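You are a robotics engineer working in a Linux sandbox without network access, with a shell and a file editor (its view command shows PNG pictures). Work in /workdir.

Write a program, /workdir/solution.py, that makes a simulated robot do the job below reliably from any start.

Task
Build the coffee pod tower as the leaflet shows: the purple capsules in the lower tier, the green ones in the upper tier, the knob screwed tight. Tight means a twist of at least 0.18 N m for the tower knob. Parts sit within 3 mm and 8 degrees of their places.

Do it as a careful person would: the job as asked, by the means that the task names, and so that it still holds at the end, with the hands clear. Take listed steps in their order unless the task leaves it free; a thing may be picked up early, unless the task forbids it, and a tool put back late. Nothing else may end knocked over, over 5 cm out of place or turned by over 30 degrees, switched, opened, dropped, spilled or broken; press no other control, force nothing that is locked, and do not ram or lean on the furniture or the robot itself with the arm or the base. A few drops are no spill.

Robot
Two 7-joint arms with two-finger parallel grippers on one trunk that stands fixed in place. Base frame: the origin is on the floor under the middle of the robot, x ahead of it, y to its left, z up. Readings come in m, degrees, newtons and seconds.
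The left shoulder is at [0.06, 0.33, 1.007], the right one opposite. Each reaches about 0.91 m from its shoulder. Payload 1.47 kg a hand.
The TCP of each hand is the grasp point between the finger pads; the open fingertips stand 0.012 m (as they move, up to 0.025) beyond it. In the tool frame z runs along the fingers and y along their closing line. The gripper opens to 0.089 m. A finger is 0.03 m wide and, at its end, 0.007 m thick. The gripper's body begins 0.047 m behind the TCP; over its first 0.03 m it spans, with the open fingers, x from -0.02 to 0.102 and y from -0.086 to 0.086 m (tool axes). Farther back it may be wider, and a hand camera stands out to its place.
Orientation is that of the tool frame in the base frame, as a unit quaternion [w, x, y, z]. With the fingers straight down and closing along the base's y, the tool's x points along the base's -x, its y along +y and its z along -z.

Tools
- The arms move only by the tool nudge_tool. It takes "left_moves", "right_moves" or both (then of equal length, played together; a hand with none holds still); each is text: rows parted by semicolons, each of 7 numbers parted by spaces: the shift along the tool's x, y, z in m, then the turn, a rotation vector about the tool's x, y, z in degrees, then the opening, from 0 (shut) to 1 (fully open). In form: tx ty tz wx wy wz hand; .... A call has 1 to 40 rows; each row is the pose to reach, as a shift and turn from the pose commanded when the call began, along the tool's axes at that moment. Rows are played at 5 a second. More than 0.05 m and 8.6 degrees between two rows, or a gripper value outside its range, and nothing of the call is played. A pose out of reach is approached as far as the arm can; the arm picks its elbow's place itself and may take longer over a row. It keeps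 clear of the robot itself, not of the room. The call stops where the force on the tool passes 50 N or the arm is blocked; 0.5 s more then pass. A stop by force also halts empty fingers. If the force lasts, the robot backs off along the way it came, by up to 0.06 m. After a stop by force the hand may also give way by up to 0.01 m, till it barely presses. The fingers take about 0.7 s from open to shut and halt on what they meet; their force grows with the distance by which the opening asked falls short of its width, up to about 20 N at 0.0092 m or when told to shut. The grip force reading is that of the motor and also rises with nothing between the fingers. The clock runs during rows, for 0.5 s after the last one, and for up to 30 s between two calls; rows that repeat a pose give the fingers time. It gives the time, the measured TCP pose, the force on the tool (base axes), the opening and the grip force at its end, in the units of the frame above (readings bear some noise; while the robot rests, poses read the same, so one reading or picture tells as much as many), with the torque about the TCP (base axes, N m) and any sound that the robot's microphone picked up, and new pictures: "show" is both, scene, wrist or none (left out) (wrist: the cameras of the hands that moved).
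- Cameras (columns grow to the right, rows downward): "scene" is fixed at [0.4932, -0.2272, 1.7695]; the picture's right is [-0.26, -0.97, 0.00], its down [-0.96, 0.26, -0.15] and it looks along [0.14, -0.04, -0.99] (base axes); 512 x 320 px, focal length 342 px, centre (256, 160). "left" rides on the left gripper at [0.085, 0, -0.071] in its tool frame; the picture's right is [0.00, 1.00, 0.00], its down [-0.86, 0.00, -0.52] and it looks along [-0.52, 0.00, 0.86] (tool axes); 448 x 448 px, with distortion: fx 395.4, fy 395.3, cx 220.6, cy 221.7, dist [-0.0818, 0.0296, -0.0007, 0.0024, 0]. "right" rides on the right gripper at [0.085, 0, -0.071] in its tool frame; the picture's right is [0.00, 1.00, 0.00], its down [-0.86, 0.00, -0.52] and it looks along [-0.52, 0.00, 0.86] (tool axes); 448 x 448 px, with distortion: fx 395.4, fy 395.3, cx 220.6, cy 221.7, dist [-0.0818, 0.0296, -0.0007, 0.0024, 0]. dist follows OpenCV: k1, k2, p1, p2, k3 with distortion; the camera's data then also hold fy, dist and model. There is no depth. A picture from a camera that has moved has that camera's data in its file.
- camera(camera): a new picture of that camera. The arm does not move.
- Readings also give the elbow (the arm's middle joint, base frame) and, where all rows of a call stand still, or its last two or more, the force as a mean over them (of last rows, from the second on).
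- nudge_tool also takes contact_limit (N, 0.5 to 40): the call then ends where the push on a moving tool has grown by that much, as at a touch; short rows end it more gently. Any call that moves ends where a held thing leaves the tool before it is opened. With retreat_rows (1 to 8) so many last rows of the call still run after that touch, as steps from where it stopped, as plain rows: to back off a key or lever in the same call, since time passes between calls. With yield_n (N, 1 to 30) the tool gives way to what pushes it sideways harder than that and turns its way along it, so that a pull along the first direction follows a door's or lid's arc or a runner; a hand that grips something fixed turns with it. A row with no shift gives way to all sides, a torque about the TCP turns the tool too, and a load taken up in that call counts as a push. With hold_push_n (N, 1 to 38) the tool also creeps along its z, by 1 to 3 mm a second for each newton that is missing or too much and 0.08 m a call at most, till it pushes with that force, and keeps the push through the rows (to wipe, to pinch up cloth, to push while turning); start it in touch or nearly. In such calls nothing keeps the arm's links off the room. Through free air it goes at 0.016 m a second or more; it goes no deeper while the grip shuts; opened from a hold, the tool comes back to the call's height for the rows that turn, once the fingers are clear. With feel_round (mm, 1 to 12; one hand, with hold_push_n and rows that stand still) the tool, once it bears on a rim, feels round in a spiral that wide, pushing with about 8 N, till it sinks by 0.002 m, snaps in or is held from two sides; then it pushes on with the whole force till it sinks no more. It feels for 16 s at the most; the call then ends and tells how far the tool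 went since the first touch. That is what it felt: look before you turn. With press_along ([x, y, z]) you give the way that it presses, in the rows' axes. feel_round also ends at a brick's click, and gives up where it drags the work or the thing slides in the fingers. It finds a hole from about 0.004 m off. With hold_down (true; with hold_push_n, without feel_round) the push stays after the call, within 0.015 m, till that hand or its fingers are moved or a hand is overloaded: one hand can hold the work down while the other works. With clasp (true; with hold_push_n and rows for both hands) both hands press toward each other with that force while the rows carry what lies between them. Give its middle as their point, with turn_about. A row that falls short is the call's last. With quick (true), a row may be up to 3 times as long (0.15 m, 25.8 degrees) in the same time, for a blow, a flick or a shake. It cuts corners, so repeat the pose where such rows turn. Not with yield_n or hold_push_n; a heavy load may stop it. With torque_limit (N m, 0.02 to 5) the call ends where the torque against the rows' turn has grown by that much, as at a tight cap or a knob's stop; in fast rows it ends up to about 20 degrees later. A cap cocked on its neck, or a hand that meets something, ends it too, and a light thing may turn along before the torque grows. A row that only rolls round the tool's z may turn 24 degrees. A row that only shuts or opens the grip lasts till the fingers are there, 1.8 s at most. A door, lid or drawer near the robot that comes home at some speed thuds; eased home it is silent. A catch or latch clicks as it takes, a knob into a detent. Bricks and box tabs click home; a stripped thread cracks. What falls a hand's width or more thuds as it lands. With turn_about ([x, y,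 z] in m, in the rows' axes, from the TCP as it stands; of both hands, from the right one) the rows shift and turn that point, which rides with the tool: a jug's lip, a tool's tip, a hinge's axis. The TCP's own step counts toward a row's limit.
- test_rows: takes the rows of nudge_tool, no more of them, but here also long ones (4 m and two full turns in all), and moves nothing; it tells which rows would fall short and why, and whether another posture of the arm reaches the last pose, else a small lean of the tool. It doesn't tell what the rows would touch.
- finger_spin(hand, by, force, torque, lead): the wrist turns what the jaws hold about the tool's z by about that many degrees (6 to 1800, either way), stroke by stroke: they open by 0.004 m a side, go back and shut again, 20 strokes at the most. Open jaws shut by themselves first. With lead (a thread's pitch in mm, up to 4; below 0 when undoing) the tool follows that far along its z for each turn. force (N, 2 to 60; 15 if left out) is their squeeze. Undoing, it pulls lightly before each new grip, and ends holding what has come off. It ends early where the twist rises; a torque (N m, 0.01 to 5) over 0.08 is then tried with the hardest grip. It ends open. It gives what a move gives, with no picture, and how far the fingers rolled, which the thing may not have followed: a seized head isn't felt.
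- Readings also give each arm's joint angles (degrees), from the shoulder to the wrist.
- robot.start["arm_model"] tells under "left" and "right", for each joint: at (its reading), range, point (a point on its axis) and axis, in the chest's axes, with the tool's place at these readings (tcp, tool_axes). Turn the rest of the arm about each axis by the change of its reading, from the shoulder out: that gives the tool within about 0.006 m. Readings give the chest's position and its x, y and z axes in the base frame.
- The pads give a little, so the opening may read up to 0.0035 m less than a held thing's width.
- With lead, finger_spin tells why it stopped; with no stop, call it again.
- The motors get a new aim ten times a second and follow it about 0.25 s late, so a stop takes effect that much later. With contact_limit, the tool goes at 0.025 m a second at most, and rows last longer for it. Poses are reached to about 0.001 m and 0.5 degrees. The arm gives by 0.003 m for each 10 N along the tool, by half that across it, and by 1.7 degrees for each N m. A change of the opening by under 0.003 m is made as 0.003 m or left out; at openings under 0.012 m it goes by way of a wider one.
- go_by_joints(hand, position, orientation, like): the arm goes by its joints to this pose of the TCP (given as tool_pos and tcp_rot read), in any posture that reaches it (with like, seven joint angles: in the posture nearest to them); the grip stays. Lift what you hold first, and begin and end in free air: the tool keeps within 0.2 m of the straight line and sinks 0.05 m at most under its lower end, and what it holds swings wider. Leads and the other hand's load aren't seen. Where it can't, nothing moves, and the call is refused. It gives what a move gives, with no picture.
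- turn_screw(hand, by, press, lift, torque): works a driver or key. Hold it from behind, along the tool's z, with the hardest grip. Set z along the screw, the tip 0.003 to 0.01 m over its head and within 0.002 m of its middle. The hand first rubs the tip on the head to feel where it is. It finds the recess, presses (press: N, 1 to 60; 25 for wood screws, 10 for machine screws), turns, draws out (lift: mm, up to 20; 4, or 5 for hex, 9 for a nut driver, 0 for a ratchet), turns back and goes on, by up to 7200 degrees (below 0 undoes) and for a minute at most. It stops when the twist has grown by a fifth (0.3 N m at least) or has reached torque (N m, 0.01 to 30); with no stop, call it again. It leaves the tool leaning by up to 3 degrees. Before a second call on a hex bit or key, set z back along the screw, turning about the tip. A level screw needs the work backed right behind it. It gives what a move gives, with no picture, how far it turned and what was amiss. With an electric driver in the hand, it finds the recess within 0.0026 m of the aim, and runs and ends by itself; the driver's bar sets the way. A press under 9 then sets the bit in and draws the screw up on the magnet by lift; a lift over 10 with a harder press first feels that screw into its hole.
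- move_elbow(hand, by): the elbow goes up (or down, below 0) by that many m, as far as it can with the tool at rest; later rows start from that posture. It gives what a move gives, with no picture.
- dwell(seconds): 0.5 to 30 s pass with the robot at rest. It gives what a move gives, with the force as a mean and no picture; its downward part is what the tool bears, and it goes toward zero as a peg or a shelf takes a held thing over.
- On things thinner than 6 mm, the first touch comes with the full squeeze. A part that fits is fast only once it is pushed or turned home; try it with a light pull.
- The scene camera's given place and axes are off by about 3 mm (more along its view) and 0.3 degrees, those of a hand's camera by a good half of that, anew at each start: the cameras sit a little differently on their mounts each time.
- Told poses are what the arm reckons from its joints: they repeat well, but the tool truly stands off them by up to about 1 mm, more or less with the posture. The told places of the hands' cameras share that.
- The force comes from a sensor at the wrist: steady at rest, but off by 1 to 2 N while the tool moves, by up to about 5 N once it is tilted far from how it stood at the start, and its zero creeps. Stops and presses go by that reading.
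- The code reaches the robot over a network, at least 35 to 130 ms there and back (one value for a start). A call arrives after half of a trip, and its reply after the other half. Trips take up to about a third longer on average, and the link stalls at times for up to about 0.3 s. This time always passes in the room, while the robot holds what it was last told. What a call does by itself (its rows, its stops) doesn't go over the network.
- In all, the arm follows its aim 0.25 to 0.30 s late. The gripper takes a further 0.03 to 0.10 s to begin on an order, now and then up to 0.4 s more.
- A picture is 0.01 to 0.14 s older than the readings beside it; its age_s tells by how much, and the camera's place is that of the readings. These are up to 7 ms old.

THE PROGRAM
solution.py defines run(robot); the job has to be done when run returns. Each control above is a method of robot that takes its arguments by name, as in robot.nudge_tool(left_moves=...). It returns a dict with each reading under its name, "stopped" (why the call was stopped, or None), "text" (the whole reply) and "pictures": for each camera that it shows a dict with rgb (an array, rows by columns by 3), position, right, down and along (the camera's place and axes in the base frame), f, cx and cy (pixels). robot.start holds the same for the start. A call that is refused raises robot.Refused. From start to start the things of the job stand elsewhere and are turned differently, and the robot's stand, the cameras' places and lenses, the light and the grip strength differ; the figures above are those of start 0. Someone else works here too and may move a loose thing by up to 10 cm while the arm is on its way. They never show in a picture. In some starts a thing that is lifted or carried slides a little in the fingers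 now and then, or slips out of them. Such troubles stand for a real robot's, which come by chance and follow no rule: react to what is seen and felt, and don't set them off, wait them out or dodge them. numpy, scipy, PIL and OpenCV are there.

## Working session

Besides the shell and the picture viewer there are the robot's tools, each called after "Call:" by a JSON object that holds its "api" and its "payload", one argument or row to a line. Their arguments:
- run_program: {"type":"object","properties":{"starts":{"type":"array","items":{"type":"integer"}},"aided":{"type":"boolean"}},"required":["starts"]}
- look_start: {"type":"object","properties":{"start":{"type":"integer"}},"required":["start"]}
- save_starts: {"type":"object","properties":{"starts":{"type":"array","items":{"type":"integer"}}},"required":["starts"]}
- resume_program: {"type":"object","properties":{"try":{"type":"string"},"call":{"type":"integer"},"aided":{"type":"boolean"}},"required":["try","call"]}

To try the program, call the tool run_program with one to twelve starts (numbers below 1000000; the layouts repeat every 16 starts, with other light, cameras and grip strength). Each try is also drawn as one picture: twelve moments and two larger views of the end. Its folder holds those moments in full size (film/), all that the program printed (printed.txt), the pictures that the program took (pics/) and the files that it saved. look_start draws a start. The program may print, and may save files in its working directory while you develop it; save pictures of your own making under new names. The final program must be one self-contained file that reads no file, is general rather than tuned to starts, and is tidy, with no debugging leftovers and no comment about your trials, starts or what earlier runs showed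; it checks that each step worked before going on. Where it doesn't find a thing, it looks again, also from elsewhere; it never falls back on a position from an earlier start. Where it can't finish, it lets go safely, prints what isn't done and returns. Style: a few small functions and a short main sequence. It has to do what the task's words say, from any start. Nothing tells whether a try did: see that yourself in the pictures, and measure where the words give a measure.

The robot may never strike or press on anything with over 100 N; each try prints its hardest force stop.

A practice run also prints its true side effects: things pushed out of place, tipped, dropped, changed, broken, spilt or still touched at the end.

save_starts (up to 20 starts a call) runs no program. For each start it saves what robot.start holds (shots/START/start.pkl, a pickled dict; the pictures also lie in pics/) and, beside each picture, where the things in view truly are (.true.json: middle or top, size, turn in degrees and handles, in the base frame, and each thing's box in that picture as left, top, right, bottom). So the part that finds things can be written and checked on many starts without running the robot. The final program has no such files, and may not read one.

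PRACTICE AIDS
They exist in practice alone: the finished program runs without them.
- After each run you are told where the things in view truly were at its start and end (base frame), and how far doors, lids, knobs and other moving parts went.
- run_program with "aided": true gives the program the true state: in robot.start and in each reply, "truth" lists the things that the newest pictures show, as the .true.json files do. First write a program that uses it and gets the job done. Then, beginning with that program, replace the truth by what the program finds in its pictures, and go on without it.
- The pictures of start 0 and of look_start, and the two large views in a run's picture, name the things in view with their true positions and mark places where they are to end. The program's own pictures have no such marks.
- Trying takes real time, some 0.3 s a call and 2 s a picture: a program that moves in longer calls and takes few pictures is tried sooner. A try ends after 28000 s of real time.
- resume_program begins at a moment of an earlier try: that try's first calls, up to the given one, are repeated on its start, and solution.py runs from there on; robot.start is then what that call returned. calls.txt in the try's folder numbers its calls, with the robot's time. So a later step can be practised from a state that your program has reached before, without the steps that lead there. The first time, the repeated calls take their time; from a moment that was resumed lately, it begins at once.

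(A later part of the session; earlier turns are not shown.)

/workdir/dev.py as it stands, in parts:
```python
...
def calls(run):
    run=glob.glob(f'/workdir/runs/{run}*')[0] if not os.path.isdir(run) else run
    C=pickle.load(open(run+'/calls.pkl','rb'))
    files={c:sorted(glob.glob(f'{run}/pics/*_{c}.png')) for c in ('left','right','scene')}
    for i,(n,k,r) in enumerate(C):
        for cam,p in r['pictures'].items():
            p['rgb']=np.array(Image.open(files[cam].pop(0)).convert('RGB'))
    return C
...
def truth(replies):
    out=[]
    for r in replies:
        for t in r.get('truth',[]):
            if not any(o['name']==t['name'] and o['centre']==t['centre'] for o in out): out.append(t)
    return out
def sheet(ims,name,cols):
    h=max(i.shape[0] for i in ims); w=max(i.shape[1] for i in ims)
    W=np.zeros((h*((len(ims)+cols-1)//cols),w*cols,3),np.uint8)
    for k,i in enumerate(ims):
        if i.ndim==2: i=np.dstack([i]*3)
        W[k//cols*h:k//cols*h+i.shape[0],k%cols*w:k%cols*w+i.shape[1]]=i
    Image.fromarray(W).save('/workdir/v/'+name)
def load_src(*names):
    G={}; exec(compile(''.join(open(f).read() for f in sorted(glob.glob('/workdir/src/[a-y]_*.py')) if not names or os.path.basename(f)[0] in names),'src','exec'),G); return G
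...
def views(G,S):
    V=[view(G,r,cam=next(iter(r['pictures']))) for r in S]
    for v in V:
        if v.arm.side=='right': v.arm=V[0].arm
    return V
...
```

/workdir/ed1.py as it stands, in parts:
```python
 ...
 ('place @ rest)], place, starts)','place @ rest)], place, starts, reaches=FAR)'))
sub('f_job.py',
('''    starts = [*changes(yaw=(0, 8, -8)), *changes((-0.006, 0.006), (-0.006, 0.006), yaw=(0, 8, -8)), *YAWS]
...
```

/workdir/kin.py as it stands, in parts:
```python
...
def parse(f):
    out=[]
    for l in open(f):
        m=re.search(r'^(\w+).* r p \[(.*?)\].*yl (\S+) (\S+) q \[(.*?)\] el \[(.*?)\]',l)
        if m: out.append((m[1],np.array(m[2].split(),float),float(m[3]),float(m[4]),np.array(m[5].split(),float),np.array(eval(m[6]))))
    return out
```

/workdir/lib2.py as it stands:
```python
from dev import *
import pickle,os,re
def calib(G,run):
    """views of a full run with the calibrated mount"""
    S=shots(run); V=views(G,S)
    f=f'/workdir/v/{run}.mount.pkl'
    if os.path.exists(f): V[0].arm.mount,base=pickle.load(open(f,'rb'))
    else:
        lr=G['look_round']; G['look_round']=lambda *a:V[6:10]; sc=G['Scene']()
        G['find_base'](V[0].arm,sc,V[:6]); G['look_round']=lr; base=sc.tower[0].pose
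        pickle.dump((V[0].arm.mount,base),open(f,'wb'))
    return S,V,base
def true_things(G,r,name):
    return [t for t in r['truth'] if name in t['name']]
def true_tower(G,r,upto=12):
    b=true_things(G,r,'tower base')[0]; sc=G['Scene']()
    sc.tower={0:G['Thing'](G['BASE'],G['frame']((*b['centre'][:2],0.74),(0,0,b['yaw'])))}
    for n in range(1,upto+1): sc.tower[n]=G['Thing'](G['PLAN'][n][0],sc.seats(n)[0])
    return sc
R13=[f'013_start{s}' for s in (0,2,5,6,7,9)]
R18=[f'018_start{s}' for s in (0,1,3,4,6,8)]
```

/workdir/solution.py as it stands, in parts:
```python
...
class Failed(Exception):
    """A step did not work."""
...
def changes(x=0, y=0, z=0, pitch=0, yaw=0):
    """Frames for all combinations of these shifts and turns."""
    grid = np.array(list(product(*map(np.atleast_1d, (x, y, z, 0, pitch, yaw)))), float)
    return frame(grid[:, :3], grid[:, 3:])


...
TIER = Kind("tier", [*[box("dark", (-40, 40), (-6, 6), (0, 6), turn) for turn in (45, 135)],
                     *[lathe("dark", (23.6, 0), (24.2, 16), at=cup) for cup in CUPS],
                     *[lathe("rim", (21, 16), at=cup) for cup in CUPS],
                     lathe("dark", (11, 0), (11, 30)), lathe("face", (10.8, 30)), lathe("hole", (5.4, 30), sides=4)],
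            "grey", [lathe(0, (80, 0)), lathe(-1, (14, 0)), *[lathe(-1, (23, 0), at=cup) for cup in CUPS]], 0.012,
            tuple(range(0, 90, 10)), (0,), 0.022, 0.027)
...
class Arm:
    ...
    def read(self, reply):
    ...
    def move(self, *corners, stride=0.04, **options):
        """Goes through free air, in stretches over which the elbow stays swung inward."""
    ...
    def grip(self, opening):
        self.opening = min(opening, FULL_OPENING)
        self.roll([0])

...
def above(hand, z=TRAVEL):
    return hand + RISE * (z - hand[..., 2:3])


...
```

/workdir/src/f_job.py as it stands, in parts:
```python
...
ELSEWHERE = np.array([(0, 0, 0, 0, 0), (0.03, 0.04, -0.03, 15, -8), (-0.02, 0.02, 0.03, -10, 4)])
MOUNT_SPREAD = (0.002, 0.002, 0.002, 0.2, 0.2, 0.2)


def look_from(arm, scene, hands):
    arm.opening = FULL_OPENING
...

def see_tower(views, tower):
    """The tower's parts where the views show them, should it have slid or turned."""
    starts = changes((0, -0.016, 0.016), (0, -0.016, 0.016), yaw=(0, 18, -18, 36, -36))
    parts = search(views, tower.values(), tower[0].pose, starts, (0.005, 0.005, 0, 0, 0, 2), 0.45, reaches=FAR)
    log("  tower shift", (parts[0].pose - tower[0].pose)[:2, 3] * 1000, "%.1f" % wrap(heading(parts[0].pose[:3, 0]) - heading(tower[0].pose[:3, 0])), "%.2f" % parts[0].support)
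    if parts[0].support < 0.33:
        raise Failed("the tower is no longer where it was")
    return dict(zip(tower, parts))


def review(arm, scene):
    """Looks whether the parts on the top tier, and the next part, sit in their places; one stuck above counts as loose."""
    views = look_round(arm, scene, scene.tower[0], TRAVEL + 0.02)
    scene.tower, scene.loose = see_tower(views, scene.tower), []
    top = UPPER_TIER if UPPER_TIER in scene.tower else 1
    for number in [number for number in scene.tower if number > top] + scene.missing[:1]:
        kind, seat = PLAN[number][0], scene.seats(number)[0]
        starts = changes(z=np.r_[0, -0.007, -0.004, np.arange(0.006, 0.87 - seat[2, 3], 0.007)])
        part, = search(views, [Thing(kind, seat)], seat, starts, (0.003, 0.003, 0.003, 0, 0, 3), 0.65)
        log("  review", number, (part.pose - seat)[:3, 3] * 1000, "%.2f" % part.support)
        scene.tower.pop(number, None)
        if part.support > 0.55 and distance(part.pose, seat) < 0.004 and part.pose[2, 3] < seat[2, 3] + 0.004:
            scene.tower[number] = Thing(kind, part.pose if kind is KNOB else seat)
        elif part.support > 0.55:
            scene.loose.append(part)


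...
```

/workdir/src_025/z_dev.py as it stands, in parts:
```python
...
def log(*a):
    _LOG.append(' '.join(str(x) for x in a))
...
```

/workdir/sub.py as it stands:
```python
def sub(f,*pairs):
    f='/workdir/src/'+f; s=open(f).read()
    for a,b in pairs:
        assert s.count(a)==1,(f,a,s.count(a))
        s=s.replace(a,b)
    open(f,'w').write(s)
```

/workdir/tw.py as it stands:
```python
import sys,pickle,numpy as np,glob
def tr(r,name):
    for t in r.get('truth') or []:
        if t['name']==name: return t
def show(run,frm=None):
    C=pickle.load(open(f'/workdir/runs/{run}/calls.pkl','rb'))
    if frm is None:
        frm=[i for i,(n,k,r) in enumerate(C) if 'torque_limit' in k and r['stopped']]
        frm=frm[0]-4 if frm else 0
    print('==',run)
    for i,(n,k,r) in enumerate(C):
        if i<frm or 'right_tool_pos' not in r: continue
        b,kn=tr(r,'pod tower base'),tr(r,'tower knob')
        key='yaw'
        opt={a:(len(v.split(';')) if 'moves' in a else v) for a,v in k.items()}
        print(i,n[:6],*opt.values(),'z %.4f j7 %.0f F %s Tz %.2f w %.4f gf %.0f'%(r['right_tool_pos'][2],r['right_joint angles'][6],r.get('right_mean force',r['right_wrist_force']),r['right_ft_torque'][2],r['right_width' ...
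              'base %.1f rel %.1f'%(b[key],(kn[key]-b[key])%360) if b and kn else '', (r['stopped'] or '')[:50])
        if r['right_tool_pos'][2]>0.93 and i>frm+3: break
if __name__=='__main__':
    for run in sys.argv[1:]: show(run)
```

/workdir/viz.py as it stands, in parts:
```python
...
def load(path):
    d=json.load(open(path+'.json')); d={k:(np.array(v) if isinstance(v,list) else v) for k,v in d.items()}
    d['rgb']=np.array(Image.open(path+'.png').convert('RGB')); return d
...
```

```bash
cd /workdir && grep -ho "sound[^']*\|heard[^']*\|thud\|crack\|click" runs/02[56]_*/log.txt | sort | uniq -c; cat > tw2.py <<'E'
import sys,pickle,glob,numpy as np
from tw import tr
for d in sorted(sum((glob.glob('/workdir/runs/'+a) for a in sys.argv[1:]),[])):
    C=pickle.load(open(d+'/calls.pkl','rb')); out=[]; n=0; prev=None
    for i,(nm,k,r) in enumerate(C):
        b,kn=tr(r,'pod tower base'),tr(r,'tower knob'); rel=(kn['yaw']-b['yaw']) if b and kn else np.nan
        if 'torque_limit' in k:
            n+=1
            if r['stopped'] or k['torque_limit']>0.1:
                r2=C[i+1][2]; b2,k2=tr(r2,'pod tower base'),tr(r2,'tower knob'); rel2=(k2['yaw']-b2['yaw']) if b2 and k2 else np.nan
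                out.append('%d:lim%.2f %s j%.0f T%.2f gf%.0f knob%+.0f%+.0f b%+.0f'%(n,k['torque_limit'],'STOP' if r['stopped'] else 'end',r['right_joint angles'][6]-j,r['right_ft_torque'][2],r['right_gripper_force'],-((prev-rel)%360 if k['torque_limit']<0.1 else (prev-rel+180)%360-180),(rel2-rel+180)%360-180,(b['yaw']-pb) if b else np.nan))
        if 'right_joint angles' in r: j=r['right_joint angles'][6]; prev=rel; pb=b['yaw'] if b else np.nan
    print(d[-12:],' | '.join(out))
E
python3 tw2.py '026_*' '025_*'
```

```text
/025_start10 9:lim0.08 STOP j92 T-0.02 gf20 knob-107+0 b+0 | 10:lim0.32 STOP j33 T-0.13 gf21 knob-24+0 b-5
/025_start11 
/025_start12 
/025_start13 
/025_start14 9:lim0.08 STOP j114 T-0.07 gf28 knob-130+0 b+0 | 10:lim0.32 STOP j18 T-0.14 gf28 knob-11+0 b+0
/025_start15 9:lim0.08 STOP j110 T-0.09 gf28 knob-115+0 b+0 | 10:lim0.32 STOP j23 T-0.14 gf28 knob-20+0 b-1
s/025_start2 9:lim0.08 STOP j98 T-0.10 gf28 knob-117+0 b+3 | 10:lim0.32 STOP j12 T-0.10 gf28 knob-13+0 b+0
s/025_start5 9:lim0.08 STOP j99 T-0.11 gf27 knob-113+0 b+0 | 10:lim0.32 STOP j28 T-0.17 gf28 knob-18+1 b+0
s/025_start7 9:lim0.08 STOP j98 T-0.05 gf28 knob-108+0 b+0 | 10:lim0.32 end j36 T0.30 gf28 knob-25+0 b+0 | 11:lim0.27 STOP j1 T-0.15 gf28 knob-1+0 b+0
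s/025_start9 
/026_start11 9:lim0.08 STOP j85 T-0.07 gf27 knob-93+0 b-1 | 10:lim0.32 STOP j13 T-0.14 gf28 knob-15+0 b+0
/026_start12 9:lim0.08 STOP j90 T-0.10 gf28 knob-104+1 b+3 | 10:lim0.32 STOP j16 T-0.14 gf28 knob-19+0 b+0
/026_start13 9:lim0.08 STOP j85 T-0.07 gf28 knob-92+0 b-1 | 10:lim0.32 STOP j14 T-0.14 gf28 knob-15+0 b+0
/026_start21 9:lim0.08 STOP j78 T-0.04 gf27 knob-107+0 b+8 | 10:lim0.32 STOP j4 T-0.15 gf28 knob-3+1 b+0
/026_start24 9:lim0.08 STOP j69 T-0.06 gf22 knob-83+0 b+1 | 10:lim0.32 STOP j27 T-0.12 gf23 knob-20+0 b-5
/026_start31 9:lim0.08 STOP j105 T-0.08 gf28 knob-107+0 b-3 | 10:lim0.32 STOP j15 T-0.12 gf28 knob-16+0 b+0
/026_start35 9:lim0.08 STOP j110 T0.00 gf22 knob-116+0 b+0 | 10:lim0.32 STOP j14 T-0.08 gf23 knob-14+0 b+0
s/026_start9 9:lim0.08 STOP j74 T0.00 gf28 knob-80+0 b+0 | 10:lim0.32 STOP j29 T-0.17 gf28 knob-25+0 b+0
```

```bash
cd /workdir && python3 - <<'E'
from sub import sub
sub('f_job.py',
('''MOUNT_SPREAD = (0.002, 0.002, 0.002, 0.2, 0.2, 0.2)
''','''MOUNT_SPREAD = (0.002, 0.002, 0.002, 0.2, 0.2, 0.2)
NUDGED = changes((0, -0.016, 0.016), (0, -0.016, 0.016), yaw=(0, 18, -18, 36, -36))
PUSHED = np.r_[NUDGED, changes(np.arange(-6, 7) * 0.017, np.arange(-6, 7) * 0.017)]
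'''),
('''def see_tower(views, tower):''','''def see_tower(views, tower, starts=NUDGED):'''),
('''    starts = changes((0, -0.016, 0.016), (0, -0.016, 0.016), yaw=(0, 18, -18, 36, -36))
    parts = search''','''    parts = search'''),
('see_tower(views, scene.tower), []','see_tower(views, scene.tower, PUSHED), []'))
E
cat > fault.py <<'E'

# ---- practice only: let go of some parts on purpose, to exercise the recovery
_bring, _n = bring, [0]
def bring(arm, scene, goals):
    if not _n[0]:
        rng = np.random.default_rng(int(abs(arm.mount[:3, 3]).sum() * 1e9))
        _n.append({int(k): (rng.uniform(0.03, 0.12), rng.uniform(-25, 25)) for k in (rng.integers(2, 6), rng.integers(7, 10), rng.integers(11, 17))})
    _n[0] += 1
    if _n[0] in _n[1]:
        rise, lean = _n[1][_n[0]]
        log('  DROP', arm.held.kind.name, rise, lean)
        arm.move(above(arm.hand, arm.hand[2] + rise))
        if arm.held.kind is not TIER: arm.move(arm.hand + (0, 0, 0, 0, lean * (rise > 0.05) * (abs(arm.hand[4]) < 25)))
        arm.grip(arm.width + 0.02)
        raise Failed('dropped on purpose')
    return _bring(arm, scene, goals)
E
cat > build.sh <<'E'
#!/bin/bash
cd /workdir
case "$1" in
  final) cat src/[a-y]_*.py | grep -v '^ *log(' > solution.py;;
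  fault) cat src/[a-y]_*.py fault.py src/z_dev.py > solution.py;;
  *) cat src/[a-y]_*.py src/z_dev.py > solution.py;;
esac
python3 -c "import ast;ast.parse(open('solution.py').read())"
E
./build.sh fault; wc -l solution.py
```

```text
1187 solution.py
```

Call:
{"api": "run_program", "payload": {
  "starts": [16,17,18,19,20,23],
  "aided": true
}}

```text
start 16: the program ran to its end; ended at 897 s after 517 calls; force stops 0; side effects: none; picture: runs/027_start16/film.png
truly, at the start (base frame, m): pod tower base middle [0.72, -0.282, 0.799], turned -94.0 degrees; pod tier middle [0.796, -0.11, 0.755], turned 0.0 degrees; purple coffee capsule middle [0.491, -0.078, 0.762], turned 42.0 degrees; purple coffee capsule middle [0.623, -0.043, 0.762], turned -92.0 degrees; purple coffee capsule middle [0.535, -0.287, 0.762], turned -79.0 degrees; purple coffee capsule middle [0.512, -0.507, 0.762], turned 110.0 degrees; pod tier middle [0.79, -0.462, 0.755], turned -99.0 degrees; green coffee capsule middle [0.482, -0.431, 0.762], turned -173.0 degrees; green coffee capsule middle [0.46, -0.185, 0.762], turned -18.0 degrees; green coffee capsule middle [0.641, -0.459, 0.762], turned 140.0 degrees; green coffee capsule middle [0.593, -0.129, 0.762], turned 164.0 degrees; spacer sleeve middle [0.607, -0.211, 0.756], turned -52.0 degrees; tower knob middle [0.6, -0.358, 0.755], turned 150.0 degrees; label middle [0.66, 0.065, 0.815], turned -90.0 degrees; label feeder middle [0.696, 0.065, 0.777], turned -90.0 degrees; mailer right inner wall middle [0.603, 0.182, 0.741], turned to 0.0 degrees (shut 90.0, open 0.0)
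truly, at the end (base frame, m): pod tower base middle [0.72, -0.282, 0.799], turned -94.0 degrees; pod tier middle [0.72, -0.282, 0.769], turned -5.0 degrees; purple coffee capsule middle [0.68, -0.315, 0.779], turned 40.0 degrees; purple coffee capsule middle [0.622, -0.008, 0.762], turned -74.0 degrees; purple coffee capsule middle [0.76, -0.247, 0.779], turned -84.0 degrees; purple coffee capsule middle [0.686, -0.241, 0.779], turned 168.0 degrees; pod tier middle [0.79, -0.462, 0.755], turned -99.0 degrees; green coffee capsule middle [0.482, -0.431, 0.762], turned -173.0 degrees; green coffee capsule middle [0.46, -0.185, 0.762], turned -18.0 degrees; green coffee capsule middle [0.641, -0.459, 0.762], turned 140.0 degrees; green coffee capsule middle [0.593, -0.129, 0.762], turned 164.0 degrees; spacer sleeve middle [0.607, -0.211, 0.756], turned -52.0 degrees; mailer front wall middle [0.502, 0.395, 0.741], turned to 0.0 degrees (shut 90.0, open 0.0); mailer right front ear middle [0.503, 0.265, 0.741], turned to -0.0 degrees (shut 90.0, open 0.0); mailer middle [0.603, 0.395, 0.741], turned -90.0 degrees; mailer right outer wall middle [0.603, 0.257, 0.741], turned to 0.0 degrees (shut 90.0, open 0.0)
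truly, parts that move: mailer right inner wall turns from 90 (shut) to 0 (open) degrees: 0 at the start, 0 to 0 on the way, 0 at the end; mailer front wall turns from 90 (shut) to 0 (open) degrees: 0 at the start, 0 to 0 on the way, 0 at the end; mailer right front ear turns from 90 (shut) to 0 (open) degrees: -0 at the start, -0 to -0 on the way, -0 at the end; mailer right outer wall turns from 90 (shut) to 0 (open) degrees: 0 at the start, 0 to 0 on the way, 0 at the end; mailer right wall top turns from 90 (shut) to 0 (open) degrees: 0 at the start, 0 to 0 on the way, 0 at the end
Held up: dropped on purpose.
Held up: the purple capsule is no longer where it was.
Held up: the fingers missed the purple capsule.
Held up: neither hand can take the purple capsule.
Held up: the purple capsule is no longer where it was.
Held up: the purple capsule is no longer where it was.
Held up: neither hand can take the purple capsule.
Held up: the purple capsule is no longer where it was.
Held up: the purple capsule is no longer where it was.
Held up: neither hand can take the purple capsule.
Not done: placing part 5 (purple capsule), placing part 6 (spacer), placing part 7 (tier), placing part 8 (green capsule), placing part 9 (green capsule), placing part 10 (green capsule), placing part 11 (green capsule), placing part 12 (knob), tightening the knob.

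start 17: the program ran to its end; ended at 915 s after 478 calls; force stops 0; side effects: none; picture: runs/027_start17/film.png
truly, at the start (base frame, m): pod tower base middle [0.65, -0.24, 0.799], turned 175.0 degrees; pod tier middle [0.674, -0.06, 0.755], turned -58.0 degrees; purple coffee capsule middle [0.468, -0.229, 0.762], turned 16.0 degrees; purple coffee capsule middle [0.526, -0.34, 0.762], turned -60.0 degrees; purple coffee capsule middle [0.444, -0.025, 0.762], turned -89.0 degrees; purple coffee capsule middle [0.399, -0.468, 0.762], turned 34.0 degrees; pod tier middle [0.692, -0.457, 0.755], turned 88.0 degrees; green coffee capsule middle [0.363, -0.376, 0.762], turned 44.0 degrees; green coffee capsule middle [0.426, 0.072, 0.762], turned 8.0 degrees; green coffee capsule middle [0.5, -0.435, 0.762], turned 22.0 degrees; green coffee capsule middle [0.376, -0.283, 0.762], turned 89.0 degrees; spacer sleeve middle [0.408, -0.202, 0.756], turned 77.0 degrees; tower knob middle [0.444, -0.336, 0.755], turned 152.0 degrees; label middle [0.56, 0.115, 0.815], turned -90.0 degrees; label feeder middle [0.596, 0.115, 0.777], turned -90.0 degrees; mailer right inner wall middle [0.503, 0.232, 0.741], turned to 0.0 degrees (shut 90.0, open 0.0)
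truly, at the end (base frame, m): pod tower base middle [0.65, -0.24, 0.799], turned 175.0 degrees; pod tier middle [0.65, -0.239, 0.769], turned -93.0 degrees; purple coffee capsule middle [0.615, -0.2, 0.779], turned -20.0 degrees; purple coffee capsule middle [0.689, -0.203, 0.779], turned -63.0 degrees; purple coffee capsule middle [0.612, -0.274, 0.779], turned -35.0 degrees; purple coffee capsule middle [0.35, -0.5, 0.762], turned 42.0 degrees; pod tier middle [0.692, -0.457, 0.755], turned 88.0 degrees; green coffee capsule middle [0.363, -0.376, 0.762], turned 44.0 degrees; green coffee capsule middle [0.426, 0.072, 0.762], turned 8.0 degrees; green coffee capsule middle [0.5, -0.435, 0.762], turned 22.0 degrees; green coffee capsule middle [0.376, -0.283, 0.762], turned 89.0 degrees; spacer sleeve middle [0.408, -0.202, 0.756], turned 77.0 degrees; tower knob middle [0.444, -0.336, 0.755], turned 152.0 degrees; mailer right inner wall middle [0.503, 0.232, 0.741], turned to 0.0 degrees (shut 90.0, open 0.0); label middle [0.56, 0.115, 0.815], turned -90.0 degrees
truly, parts that move: mailer right inner wall turns from 90 (shut) to 0 (open) degrees: 0 at the start, 0 to 0 on the way, 0 at the end; mailer right outer wall turns from 90 (shut) to 0 (open) degrees: 0 at the start, 0 to 0 on the way, 0 at the end; mailer right wall top turns from 90 (shut) to 0 (open) degrees: 0 at the start, 0 to 0 on the way, 0 at the end; mailer front wall turns from 90 (shut) to 0 (open) degrees: 0 at the start, 0 to 0 on the way, 0 at the end; mailer right front ear turns from 90 (shut) to 0 (open) degrees: -0 at the start, -0 to -0 on the way, -0 at the end; mailer back wall turns from 90 (shut) to 0 (open) degrees: -0 at the start, -0 to -0 on the way, -0 at the end
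Held up: dropped on purpose.
Held up: no purple capsule is to be seen.
Held up: neither hand can take the purple capsule.
Held up: neither hand can take the purple capsule.
Held up: no purple capsule is to be seen.
Held up: neither hand can take the purple capsule.
Held up: neither hand can take the purple capsule.
Held up: no purple capsule is to be seen.
Held up: neither hand can take the purple capsule.
Held up: neither hand can take the purple capsule.
Not done: placing part 5 (purple capsule), placing part 6 (spacer), placing part 7 (tier), placing part 8 (green capsule), placing part 9 (green capsule), placing part 10 (green capsule), placing part 11 (green capsule), placing part 12 (knob), tightening the knob.

start 18: the program ran to its end; ended at 1007 s after 571 calls; force stops 0; side effects: none; picture: runs/027_start18/film.png
truly, at the start (base frame, m): pod tower base middle [0.553, -0.211, 0.799], turned 92.0 degrees; pod tier middle [0.535, -0.052, 0.755], turned 76.0 degrees; purple coffee capsule middle [0.392, -0.01, 0.762], turned -68.0 degrees; purple coffee capsule middle [0.426, -0.312, 0.762], turned -33.0 degrees; purple coffee capsule middle [0.329, 0.084, 0.762], turned -149.0 degrees; purple coffee capsule middle [0.369, -0.42, 0.762], turned -105.0 degrees; pod tier middle [0.617, -0.4, 0.755], turned -156.0 degrees; green coffee capsule middle [0.439, -0.222, 0.762], turned 47.0 degrees; green coffee capsule middle [0.391, -0.093, 0.762], turned -110.0 degrees; green coffee capsule middle [0.663, -0.206, 0.762], turned -46.0 degrees; green coffee capsule middle [0.331, -0.201, 0.762], turned -59.0 degrees; spacer sleeve middle [0.647, -0.12, 0.756], turned -96.0 degrees; tower knob middle [0.47, -0.445, 0.755], turned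 6.0 degrees; label middle [0.51, 0.115, 0.815], turned -90.0 degrees; label feeder middle [0.546, 0.115, 0.777], turned -90.0 degrees; mailer right inner wall middle [0.453, 0.232, 0.741], turned to 0.0 degrees (shut 90.0, open 0.0)
truly, at the end (base frame, m): pod tower base middle [0.553, -0.211, 0.799], turned 92.0 degrees; pod tier middle [0.553, -0.21, 0.769], turned 92.0 degrees; purple coffee capsule middle [0.592, -0.246, 0.779], turned -6.0 degrees; purple coffee capsule middle [0.515, -0.174, 0.779], turned 19.0 degrees; purple coffee capsule middle [0.384, 0.031, 0.762], turned 125.0 degrees; purple coffee capsule middle [0.517, -0.248, 0.779], turned 149.0 degrees; pod tier middle [0.617, -0.4, 0.755], turned -156.0 degrees; green coffee capsule middle [0.439, -0.222, 0.762], turned 47.0 degrees; green coffee capsule middle [0.391, -0.093, 0.762], turned -110.0 degrees; green coffee capsule middle [0.663, -0.206, 0.762], turned -46.0 degrees; green coffee capsule middle [0.331, -0.201, 0.762], turned -59.0 degrees; spacer sleeve middle [0.647, -0.12, 0.756], turned -96.0 degrees; tower knob middle [0.47, -0.445, 0.755], turned 6.0 degrees; mailer front wall middle [0.352, 0.445, 0.741], turned to 0.0 degrees (shut 90.0, open 0.0); mailer middle [0.453, 0.445, 0.741], turned -90.0 degrees; mailer right front ear middle [0.353, 0.315, 0.741], turned to -0.0 degrees (shut 90.0, open 0.0)
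truly, parts that move: mailer right inner wall turns from 90 (shut) to 0 (open) degrees: 0 at the start, 0 to 0 on the way, 0 at the end; mailer right outer wall turns from 90 (shut) to 0 (open) degrees: 0 at the start, 0 to 0 on the way, 0 at the end; mailer back wall turns from 90 (shut) to 0 (open) degrees: -0 at the start, -0 to -0 on the way, -0 at the end; mailer right front ear turns from 90 (shut) to 0 (open) degrees: -0 at the start, -0 to -0 on the way, -0 at the end; mailer front wall turns from 90 (shut) to 0 (open) degrees: 0 at the start, 0 to 0 on the way, 0 at the end
Held up: the purple capsule is no longer where it was.
Held up: dropped on purpose.
Held up: stopped in row 5 (right hand): the held thing left the tool; the commanded pose is now the measured one.
Held up: the purple capsule is no longer where it was.
Held up: the purple capsule is no longer where it was.
Held up: the purple capsule is no longer where it was.
Held up: the purple capsule is no longer where it was.
Held up: the purple capsule is no longer where it was.
Held up: the purple capsule is no longer where it was.
Held up: the purple capsule is no longer where it was.
Not done: placing part 5 (purple capsule), placing part 6 (spacer), placing part 7 (tier), placing part 8 (green capsule), placing part 9 (green capsule), placing part 10 (green capsule), placing part 11 (green capsule), placing part 12 (knob), tightening the knob.

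start 19: the program ran to its end; ended at 998 s after 555 calls; force stops 0; side effects: none; picture: runs/027_start19/film.png
truly, at the start (base frame, m): pod tower base middle [0.705, -0.193, 0.799], turned -87.0 degrees; pod tier middle [0.712, -0.027, 0.755], turned -95.0 degrees; purple coffee capsule middle [0.514, 0.076, 0.762], turned -22.0 degrees; purple coffee capsule middle [0.439, -0.123, 0.762], turned -26.0 degrees; purple coffee capsule middle [0.566, -0.094, 0.762], turned 64.0 degrees; purple coffee capsule middle [0.399, -0.316, 0.762], turned -40.0 degrees; pod tier middle [0.689, -0.373, 0.755], turned -91.0 degrees; green coffee capsule middle [0.432, -0.43, 0.762], turned 40.0 degrees; green coffee capsule middle [0.416, 0.055, 0.762], turned -56.0 degrees; green coffee capsule middle [0.544, -0.182, 0.762], turned -154.0 degrees; green coffee capsule middle [0.44, -0.032, 0.762], turned -64.0 degrees; spacer sleeve middle [0.537, -0.422, 0.756], turned 73.0 degrees; tower knob middle [0.486, -0.345, 0.755], turned 37.0 degrees
truly, at the end (base frame, m): pod tower base middle [0.703, -0.193, 0.798], turned -87.0 degrees; pod tier middle [0.703, -0.192, 0.769], turned -87.0 degrees; purple coffee capsule middle [0.668, -0.232, 0.779], turned 20.0 degrees; purple coffee capsule middle [0.665, -0.158, 0.779], turned -59.0 degrees; purple coffee capsule middle [0.738, -0.153, 0.779], turned 56.0 degrees; pod tier middle [0.703, -0.192, 0.831], turned -87.0 degrees; green coffee capsule middle [0.664, -0.158, 0.841], turned 97.0 degrees; green coffee capsule middle [0.668, -0.231, 0.841], turned -72.0 degrees; green coffee capsule middle [0.741, -0.228, 0.841], turned -139.0 degrees; green coffee capsule middle [0.737, -0.154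, 0.841], turned -111.0 degrees; tower knob middle [0.703, -0.193, 0.867], turned 35.0 degrees; mailer right front ear middle [0.453, 0.365, 0.741], turned to -0.0 degrees (shut 90.0, open 0.0); mailer front wall middle [0.452, 0.495, 0.741], turned to 0.0 degrees (shut 90.0, open 0.0); mailer right outer wall middle [0.553, 0.357, 0.741], turned to 0.0 degrees (shut 90.0, open 0.0); mailer middle [0.553, 0.495, 0.741], turned -90.0 degrees; mailer right wall top middle [0.553, 0.319, 0.741], turned to 0.0 degrees (shut 90.0, open 0.0)
truly, parts that move: mailer right front ear turns from 90 (shut) to 0 (open) degrees: -0 at the start, -0 to -0 on the way, -0 at the end; mailer right outer wall turns from 90 (shut) to 0 (open) degrees: 0 at the start, 0 to 0 on the way, 0 at the end; mailer right wall top turns from 90 (shut) to 0 (open) degrees: 0 at the start, 0 to 0 on the way, 0 at the end; mailer right inner wall turns from 90 (shut) to 0 (open) degrees: 0 at the start, 0 to 0 on the way, 0 at the end; mailer front wall turns from 90 (shut) to 0 (open) degrees: 0 at the start, 0 to 0 on the way, 0 at the end
Held up: the purple capsule is no longer where it was.
Held up: dropped on purpose.
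Held up: dropped on purpose.
Held up: dropped on purpose.
The tower is built and its knob is tight.

start 20: the program ran to its end; ended at 1399 s after 778 calls; force stops 0; side effects: none; picture: runs/027_start20/film.png
truly, at the start (base frame, m): pod tower base middle [0.693, -0.181, 0.799], turned 11.0 degrees; pod tier middle [0.609, 0.006, 0.755], turned 6.0 degrees; purple coffee capsule middle [0.481, 0.105, 0.762], turned -90.0 degrees; purple coffee capsule middle [0.482, -0.296, 0.762], turned 75.0 degrees; purple coffee capsule middle [0.454, -0.191, 0.762], turned 56.0 degrees; purple coffee capsule middle [0.514, -0.409, 0.762], turned 14.0 degrees; pod tier middle [0.662, -0.364, 0.755], turned -114.0 degrees; green coffee capsule middle [0.345, -0.239, 0.762], turned -102.0 degrees; green coffee capsule middle [0.372, 0.063, 0.762], turned 120.0 degrees; green coffee capsule middle [0.358, -0.128, 0.762], turned -122.0 degrees; green coffee capsule middle [0.37, -0.385, 0.762], turned 70.0 degrees; spacer sleeve middle [0.453, -0.388, 0.756], turned -90.0 degrees; tower knob middle [0.423, -0.042, 0.755], turned -39.0 degrees; label middle [0.56, 0.165, 0.815], turned -90.0 degrees; label feeder middle [0.596, 0.165, 0.777], turned -90.0 degrees; mailer right inner wall middle [0.503, 0.282, 0.741], turned to 0.0 degrees (shut 90.0, open 0.0)
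truly, at the end (base frame, m): pod tower base middle [0.693, -0.181, 0.798], turned 2.0 degrees; pod tier middle [0.693, -0.181, 0.831], turned 2.0 degrees; purple coffee capsule middle [0.731, -0.143, 0.779], turned -91.0 degrees; purple coffee capsule middle [0.658, -0.219, 0.779], turned 60.0 degrees; purple coffee capsule middle [0.657, -0.145, 0.779], turned 41.0 degrees; pod tier middle [0.694, -0.181, 0.769], turned -89.0 degrees; green coffee capsule middle [0.729, -0.142, 0.841], turned 19.0 degrees; green coffee capsule middle [0.658, -0.219, 0.841], turned 109.0 degrees; green coffee capsule middle [0.731, -0.216, 0.841], turned 53.0 degrees; green coffee capsule middle [0.655, -0.146, 0.841], turned 180.0 degrees; spacer sleeve middle [0.693, -0.181, 0.8], turned -89.0 degrees; tower knob middle [0.693, -0.181, 0.867], turned 22.0 degrees; mailer right inner wall middle [0.503, 0.282, 0.741], turned to 0.0 degrees (shut 90.0, open 0.0); label middle [0.56, 0.165, 0.815], turned -90.0 degrees; label feeder middle [0.596, 0.165, 0.777], turned -90.0 degrees
truly, parts that move: mailer right inner wall turns from 90 (shut) to 0 (open) degrees: 0 at the start, 0 to 0 on the way, 0 at the end; mailer right wall top turns from 90 (shut) to 0 (open) degrees: 0 at the start, 0 to 0 on the way, 0 at the end; mailer right front ear turns from 90 (shut) to 0 (open) degrees: -0 at the start, -0 to -0 on the way, -0 at the end; mailer right outer wall turns from 90 (shut) to 0 (open) degrees: 0 at the start, 0 to 0 on the way, 0 at the end
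Held up: dropped on purpose.
Held up: dropped on purpose.
Held up: the green capsule is no longer where it was.
Held up: the green capsule is no longer where it was.
Held up: the green capsule is no longer where it was.
Held up: the green capsule is no longer where it was.
Held up: the green capsule is no longer where it was.
Held up: dropped on purpose.
The tower is built and its knob is tight.

start 23: the program ran to its end; ended at 1658 s after 865 calls; force stops 0; side effects: none; picture: runs/027_start23/film.png
truly, at the start (base frame, m): pod tower base middle [0.628, -0.295, 0.799], turned 86.0 degrees; pod tier middle [0.616, -0.09, 0.755], turned -85.0 degrees; purple coffee capsule middle [0.392, -0.164, 0.762], turned 114.0 degrees; purple coffee capsule middle [0.368, -0.258, 0.762], turned 7.0 degrees; purple coffee capsule middle [0.345, -0.498, 0.762], turned -90.0 degrees; purple coffee capsule middle [0.385, -0.41, 0.762], turned -121.0 degrees; pod tier middle [0.634, -0.437, 0.755], turned -86.0 degrees; green coffee capsule middle [0.463, -0.288, 0.762], turned -175.0 degrees; green coffee capsule middle [0.49, -0.133, 0.762], turned 15.0 degrees; green coffee capsule middle [0.485, -0.534, 0.762], turned 52.0 degrees; green coffee capsule middle [0.376, -0.007, 0.762], turned 90.0 degrees; spacer sleeve middle [0.529, -0.299, 0.756], turned -96.0 degrees; tower knob middle [0.631, -0.539, 0.755], turned -23.0 degrees; label middle [0.51, 0.065, 0.815], turned -90.0 degrees; label feeder middle [0.546, 0.065, 0.777], turned -90.0 degrees; mailer right inner wall middle [0.453, 0.182, 0.741], turned to 0.0 degrees (shut 90.0, open 0.0)
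truly, at the end (base frame, m): pod tower base middle [0.627, -0.295, 0.798], turned 82.0 degrees; pod tier middle [0.628, -0.295, 0.831], turned -96.0 degrees; purple coffee capsule middle [0.596, -0.255, 0.779], turned 33.0 degrees; purple coffee capsule middle [0.588, -0.328, 0.779], turned 3.0 degrees; purple coffee capsule middle [0.669, -0.263, 0.779], turned -57.0 degrees; pod tier middle [0.628, -0.295, 0.769], turned -96.0 degrees; green coffee capsule middle [0.661, -0.336, 0.841], turned 108.0 degrees; green coffee capsule middle [0.669, -0.263, 0.841], turned 7.0 degrees; green coffee capsule middle [0.596, -0.255, 0.841], turned 70.0 degrees; spacer sleeve middle [0.628, -0.295, 0.8], turned -96.0 degrees; mailer middle [0.453, 0.395, 0.741], turned -90.0 degrees; mailer back wall middle [0.554, 0.395, 0.741], turned to -0.0 degrees (shut 90.0, open 0.0); mailer right front ear middle [0.353, 0.265, 0.741], turned to -0.0 degrees (shut 90.0, open 0.0); mailer right outer wall middle [0.453, 0.257, 0.741], turned to 0.0 degrees (shut 90.0, open 0.0); mailer right wall top middle [0.453, 0.219, 0.741], turned to 0.0 degrees (shut 90.0, open 0.0); mailer right back ear middle [0.553, 0.265, 0.741], turned to 0.0 degrees (shut 90.0, open 0.0)
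truly, parts that move: mailer right inner wall turns from 90 (shut) to 0 (open) degrees: 0 at the start, 0 to 0 on the way, 0 at the end; mailer right outer wall turns from 90 (shut) to 0 (open) degrees: 0 at the start, 0 to 0 on the way, 0 at the end; mailer right front ear turns from 90 (shut) to 0 (open) degrees: -0 at the start, -0 to -0 on the way, -0 at the end; mailer front wall turns from 90 (shut) to 0 (open) degrees: 0 at the start, 0 to 0 on the way, 0 at the end; mailer back wall turns from 90 (shut) to 0 (open) degrees: -0 at the start, -0 to -0 on the way, -0 at the end; mailer right wall top turns from 90 (shut) to 0 (open) degrees: 0 at the start, 0 to 0 on the way, 0 at the end; mailer right back ear turns from 90 (shut) to 0 (open) degrees: 0 at the start, 0 to 0 on the way, 0 at the end
Held up: dropped on purpose.
Held up: no purple capsule is to be seen.
Held up: dropped on purpose.
Held up: dropped on purpose.
Held up: the green capsule is no longer where it was.
Held up: the fingers missed the green capsule.
Held up: the fingers missed the green capsule.
Held up: the fingers missed the green capsule.
The tower is built and its knob is tight.
```

```bash
cd /workdir && cat > fl.py <<'E'
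# fallen things: what the program believed against the truth
import sys,pickle,re,glob,numpy as np
for d in sorted(sum((glob.glob('/workdir/runs/'+a) for a in sys.argv[1:]),[])):
    C=pickle.load(open(d+'/calls.pkl','rb')); print('==',d[-12:]); n=0; odd=set()
    def T(w,xy):
        for i in range(n,max(n-60,0),-1):
            c=[t for t in C[i][2].get('truth') or [] if w in t['name'] and 'leaf' not in t['name'] and t['centre'][2]<0.775]
            if c:
                t=min(c,key=lambda t:np.linalg.norm(np.array(t['centre'][:2])-xy))
                if np.linalg.norm(np.array(t['centre'][:2])-xy)<0.06: return t
    def f(t): return '(%.0f,%.0f tilt %d)'%(t['centre'][0]*1000,t['centre'][1]*1000,t['tilt']) if t else None
    o=[]
    for l in open(d+'/log.txt'):
        if l.startswith('#'): n=int(l.split()[0][1:])
        elif 'DROP' in l: o.append('\n DROP '+l.split()[1])
        elif l.startswith('FAILED') and 'purpose' not in l: o.append('!'+l[7:30].strip()+'\n')
        elif l.startswith('  stock'):
            for s in eval(l[l.index('['):]):
                if s[0] in('pur','gre','spa'):
                    t=T(s[0],np.array(s[1:3])/1000)
                    if not t or t['tilt']>20 or s[3]!=1: o.append(f'#{n} stock{s} true{f(t)}')
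        elif 'pick look' in l:
            v=[float(x) for x in re.findall(r'-?\d+\.?\d*(?:e-?\d+)?',l)]; w=l.split()[2]; t=T(w,np.array(v[:2]))
            if w!='knob' and (not t or t['tilt']>20): o.append(f'L#{n} z%.3f %.2f {f(t)}'%(v[2],v[-1]))
    print(' '.join(o))
E
python3 fl.py '027_*' | cut -c1-330
```

```text
== /027_start16

 DROP purple #117 stock('pur', 606, -14, 1, 0.34) true(610,-12 tilt 80) L#120 z0.757 0.40 (610,-12 tilt 80) !the purple capsule is n
 #164 stock('pur', 611, -17, 0, 0.47) true(610,-12 tilt 80) L#197 z0.757 0.59 (610,-12 tilt 80) L#201 z0.757 0.54 (610,-12 tilt 80) !the fingers missed the
 #250 stock('pur', 618, -15, 0, 0.44) true(622,-8 tilt 80) !neither hand can take t
 #288 stock('pur', 618, -12, 1, 0.33) true(622,-8 tilt 80) L#292 z0.757 0.35 (622,-8 tilt 80) !the purple capsule is n
 #335 stock('pur', 617, -9, -1, 0.48) true(622,-8 tilt 80) L#339 z0.757 0.42 (622,-8 tilt 80) !the purple capsule is n
 #380 stock('pur', 623, -13, 0, 0.48) true(622,-8 tilt 80) !neither hand can take t
 #419 stock('pur', 618, -11, 1, 0.34) true(622,-8 tilt 80) L#422 z0.740 0.18 (622,-8 tilt 80) !the purple capsule is n
 #466 stock('pur', 616, -8, -1, 0.48) true(622,-8 tilt 80) L#470 z0.757 0.30 (622,-8 tilt 80) !the purple capsule is n
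 #509 stock('pur', 619, -15, 0, 0.43) true(622,-8 tilt 80) !neither hand can take t

== /027_start17
#34 stock('gre', 373, -285, -1, 0.58) true(376,-283 tilt 0) 
 DROP purple !no purple capsule is to
 #188 stock('pur', 354, -498, 0, 0.46) true(350,-500 tilt 80) #188 stock('gre', 372, -287, -1, 0.63) true(376,-283 tilt 0) !neither hand can take t
 #229 stock('pur', 344, -503, -1, 0.51) true(350,-500 tilt 80) #229 stock('gre', 361, -379, -1, 0.61) true(363,-376 tilt 0) !neither hand can take t
 !no purple capsule is to
 #309 stock('pur', 342, -491, 0, 0.43) true(350,-500 tilt 80) #309 stock('gre', 372, -288, -1, 0.66) true(376,-283 tilt 0) !neither hand can take t
 #349 stock('pur', 352, -495, 0, 0.49) true(350,-500 tilt 80) #349 stock('gre', 361, -379, -1, 0.61) true(363,-376 tilt 0) !neither hand can take t
 !no purple capsule is to
 #431 stock('pur', 343, -502, -1, 0.45) true(350,-500 tilt 80) #431 stock('gre', 372, -287, -1, 0.63) true(376,-283 tilt 0) !neither hand can take t
 #471 stock('pur', 351, -495, 0, 0.44) true(350,-500 tilt 80) #471 stock('gre', 373, -285, -1, 0.62) true(376,-283 tilt 0) !neither hand can take t

== /027_start18
!the purple capsule is n
 
 DROP purple #205 stock('pur', 376, 66, 0, 0.51) true(373,70 tilt 80) L#210 z0.757 0.63 (373,70 tilt 80) L#215 z0.757 0.76 (373,70 tilt 80) !stopped in row 5 (right
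 #258 stock('pur', 389, 34, 0, 0.53) true(384,31 tilt 80) L#265 z0.757 0.43 (384,31 tilt 80) !the purple capsule is n
 #304 stock('pur', 390, 34, 0, 0.42) true(384,31 tilt 80) L#311 z0.757 0.42 (384,31 tilt 80) !the purple capsule is n
 #354 stock('pur', 391, 30, 0, 0.51) true(384,31 tilt 80) L#367 z0.757 0.65 (384,31 tilt 80) L#376 z0.757 0.44 (384,31 tilt 80) !the purple capsule is n
 #417 stock('pur', 390, 34, 0, 0.51) true(384,31 tilt 80) L#424 z0.757 0.43 (384,31 tilt 80) !the purple capsule is n
 #462 stock('pur', 390, 34, 0, 0.44) true(384,31 tilt 80) L#469 z0.757 0.41 (384,31 tilt 80) !the purple capsule is n
 #512 stock('pur', 391, 32, 0, 0.51) true(384,31 tilt 80) L#519 z0.757 0.45 (384,31 tilt 80) !the purple capsule is n
 #560 stock('pur', 389, 34, 0, 0.56) true(384,31 tilt 80) L#567 z0.757 0.43 (384,31 tilt 80) !the purple capsule is n

== /027_start19
!the purple capsule is n
 
 DROP purple 
 DROP green #306 stock('gre', 556, -106, 0, 0.5) true(557,-105 tilt 80) L#359 z0.757 0.63 (557,-105 tilt 80) 
 DROP green
== /027_start20

 DROP purple 
 DROP green #261 stock('gre', 338, -184, 0, 0.48) true(346,-189 tilt 80) L#329 z0.757 0.29 (346,-189 tilt 80) !the green capsule is no
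 #371 stock('gre', 346, -185, 0, 0.5) true(346,-189 tilt 80) L#377 z0.757 0.39 (346,-189 tilt 80) !the green capsule is no
 #414 stock('gre', 346, -192, -1, 0.49) true(346,-189 tilt 80) L#421 z0.757 0.37 (346,-189 tilt 80) !the green capsule is no
 #466 stock('gre', 345, -190, 0, 0.67) true(346,-189 tilt 80) L#473 z0.757 0.38 (346,-189 tilt 80) !the green capsule is no
 #514 stock('gre', 346, -185, 0, 0.5) true(346,-189 tilt 80) L#521 z0.757 0.37 (346,-189 tilt 80) !the green capsule is no
 #561 stock('gre', 348, -193, -1, 0.48) true(346,-189 tilt 80) L#565 z0.757 0.46 (346,-189 tilt 80) L#573 z0.757 0.75 (346,-189 tilt 80) L#576 z0.757 0.75 (346,-189 tilt 80) 
 DROP green #625 stock('gre', 338, -94, -1, 0.48) true(336,-94 tilt 80) L#632 z0.757 0.65 (336,-94 tilt 80) L#635 z0.757 0.62 (336,-94 tilt 80)
== /027_start23

 DROP purple #104 stock('pur', 310, -319, 0, 0.44) true(316,-323 tilt 80) L#138 z0.757 0.49 (316,-323 tilt 80) L#141 z0.757 0.65 (316,-323 tilt 80) L#155 z0.757 0.70 (451,-410 tilt 80) L#158 z0.757 0.67 (451,-410 tilt 80) !no purple capsule is to
 
 DROP purple #289 stock('pur', 359, -479, 0, 0.69) true(359,-480 tilt 80) L#294 z0.757 0.85 (359,-480 tilt 80) 
 DROP green #404 stock('gre', 510, -299, -1, 0.46) true(506,-302 tilt 80) L#441 z0.757 0.38 (506,-302 tilt 80) !the green capsule is no
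 #485 stock('gre', 506, -302, 0, 0.66) true(506,-302 tilt 80) L#505 z0.757 0.58 (506,-302 tilt 80) !the fingers missed the
 #554 stock('gre', 508, -287, 0, 0.44) true(509,-288 tilt 80) L#559 z0.757 0.64 (509,-288 tilt 80) L#561 z0.757 0.58 (509,-288 tilt 80) !the fingers missed the
 #607 stock('gre', 508, -282, 0, 0.46) true(510,-285 tilt 81) L#614 z0.757 0.61 (510,-285 tilt 81) L#616 z0.757 0.57 (510,-285 tilt 81) !the fingers missed the
 #667 stock('gre', 509, -284, 0, 0.63) true(509,-284 tilt 81) L#673 z0.757 0.65 (509,-284 tilt 81) L#695 z0.757 0.62 (483,-136 tilt 80) L#699 z0.757 0.59 (483,-136 tilt 80)
```

```bash
cd /workdir && cat > lyset.py <<'E'
# collect views of lying capsules with their truth
import sys
from lib2 import *
G=load_src(); G['log']=lambda *a:None
out=[]
for run in sys.argv[1:]:
    S,V,base=calib(G,run); L=open(f'runs/{run}/log.txt').read().split('\n'); idx={s['call']:k for k,s in enumerate(S)}; cams=[]
    def lying(rs):
        return [t for t in truth(rs) if ('capsule' in t['name'] or 'spacer' in t['name']) and t['tilt']>45 and t['centre'][2]<0.77]
    for i,l in enumerate(L):
        if ' camera ' in l and l.startswith('#'): cams.append(int(l.split()[0][1:]))
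        if l.startswith('  stock') and len(cams)>10:
            ks=[idx[c] for c in cams[-10:-4]]
            if S[ks[0]]['right_tool_pos'][2]<1.05: continue
            for t in lying([S[k] for k in ks]): out.append(('survey',run,cams[-10],t,[S[k] for k in ks],V[0].arm.mount))
        if 'pick look' in l:
            k=idx[cams[-1]]
            for t in lying([S[k]]):
                if l.split()[2] in t['name'] and np.linalg.norm(np.array(t['centre'])-V[k].tool[:3,3])<0.1 and V[k].arm.side=='right': out.append(('low',run,cams[-1],t,[S[k]],V[0].arm.mount))
    print(run,len(out),flush=True)
pickle.dump(out,open(f'v/ly_{sys.argv[1]}.pkl','wb'))
E
(OMP_NUM_THREADS=1 python3 lyset.py 027_start{16,17,18} & OMP_NUM_THREADS=1 python3 lyset.py 027_start{19,20,23}; wait); cat > ly.py <<'E'
from lib2 import *
def cases(G):
    out=[]
    for f in sorted(glob.glob('v/ly_*.pkl')):
        for typ,run,c,t,S,mount in pickle.load(open(f,'rb')):
            V=views(G,S); V[0].arm.mount=mount; out.append((typ,run[-2:],c,t,V))
    return out
E
python3 - <<'E'
from ly import *
G=load_src(); C=cases(G); print(len(C),C[0][3]); ims=[]
low=[c for c in C if c[0]=='low']; print(len(low))
for typ,run,c,t,V in low[::3][:12]:
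    im=V[0].rgb.clip(0,255).astype(np.uint8).copy(); cv2.putText(im,f'{run} {c} yaw {t["yaw"]}',(5,20),0,0.7,(255,255,0),2); ims.append(cv2.resize(im,(336,336)))
sheet(ims,'a.png',4)
E
```

```text
027_start19 2
027_start16 16
027_start17 25
027_start20 20
027_start18 43
027_start23 41
84 {'name': 'purple coffee capsule', 'centre': [0.61, -0.012, 0.762], 'size': [0.05, 0.05, 0.045], 'yaw': -141.0, 'tilt': 80, 'foot_top_z': [0.724, 0.799]}
43
```

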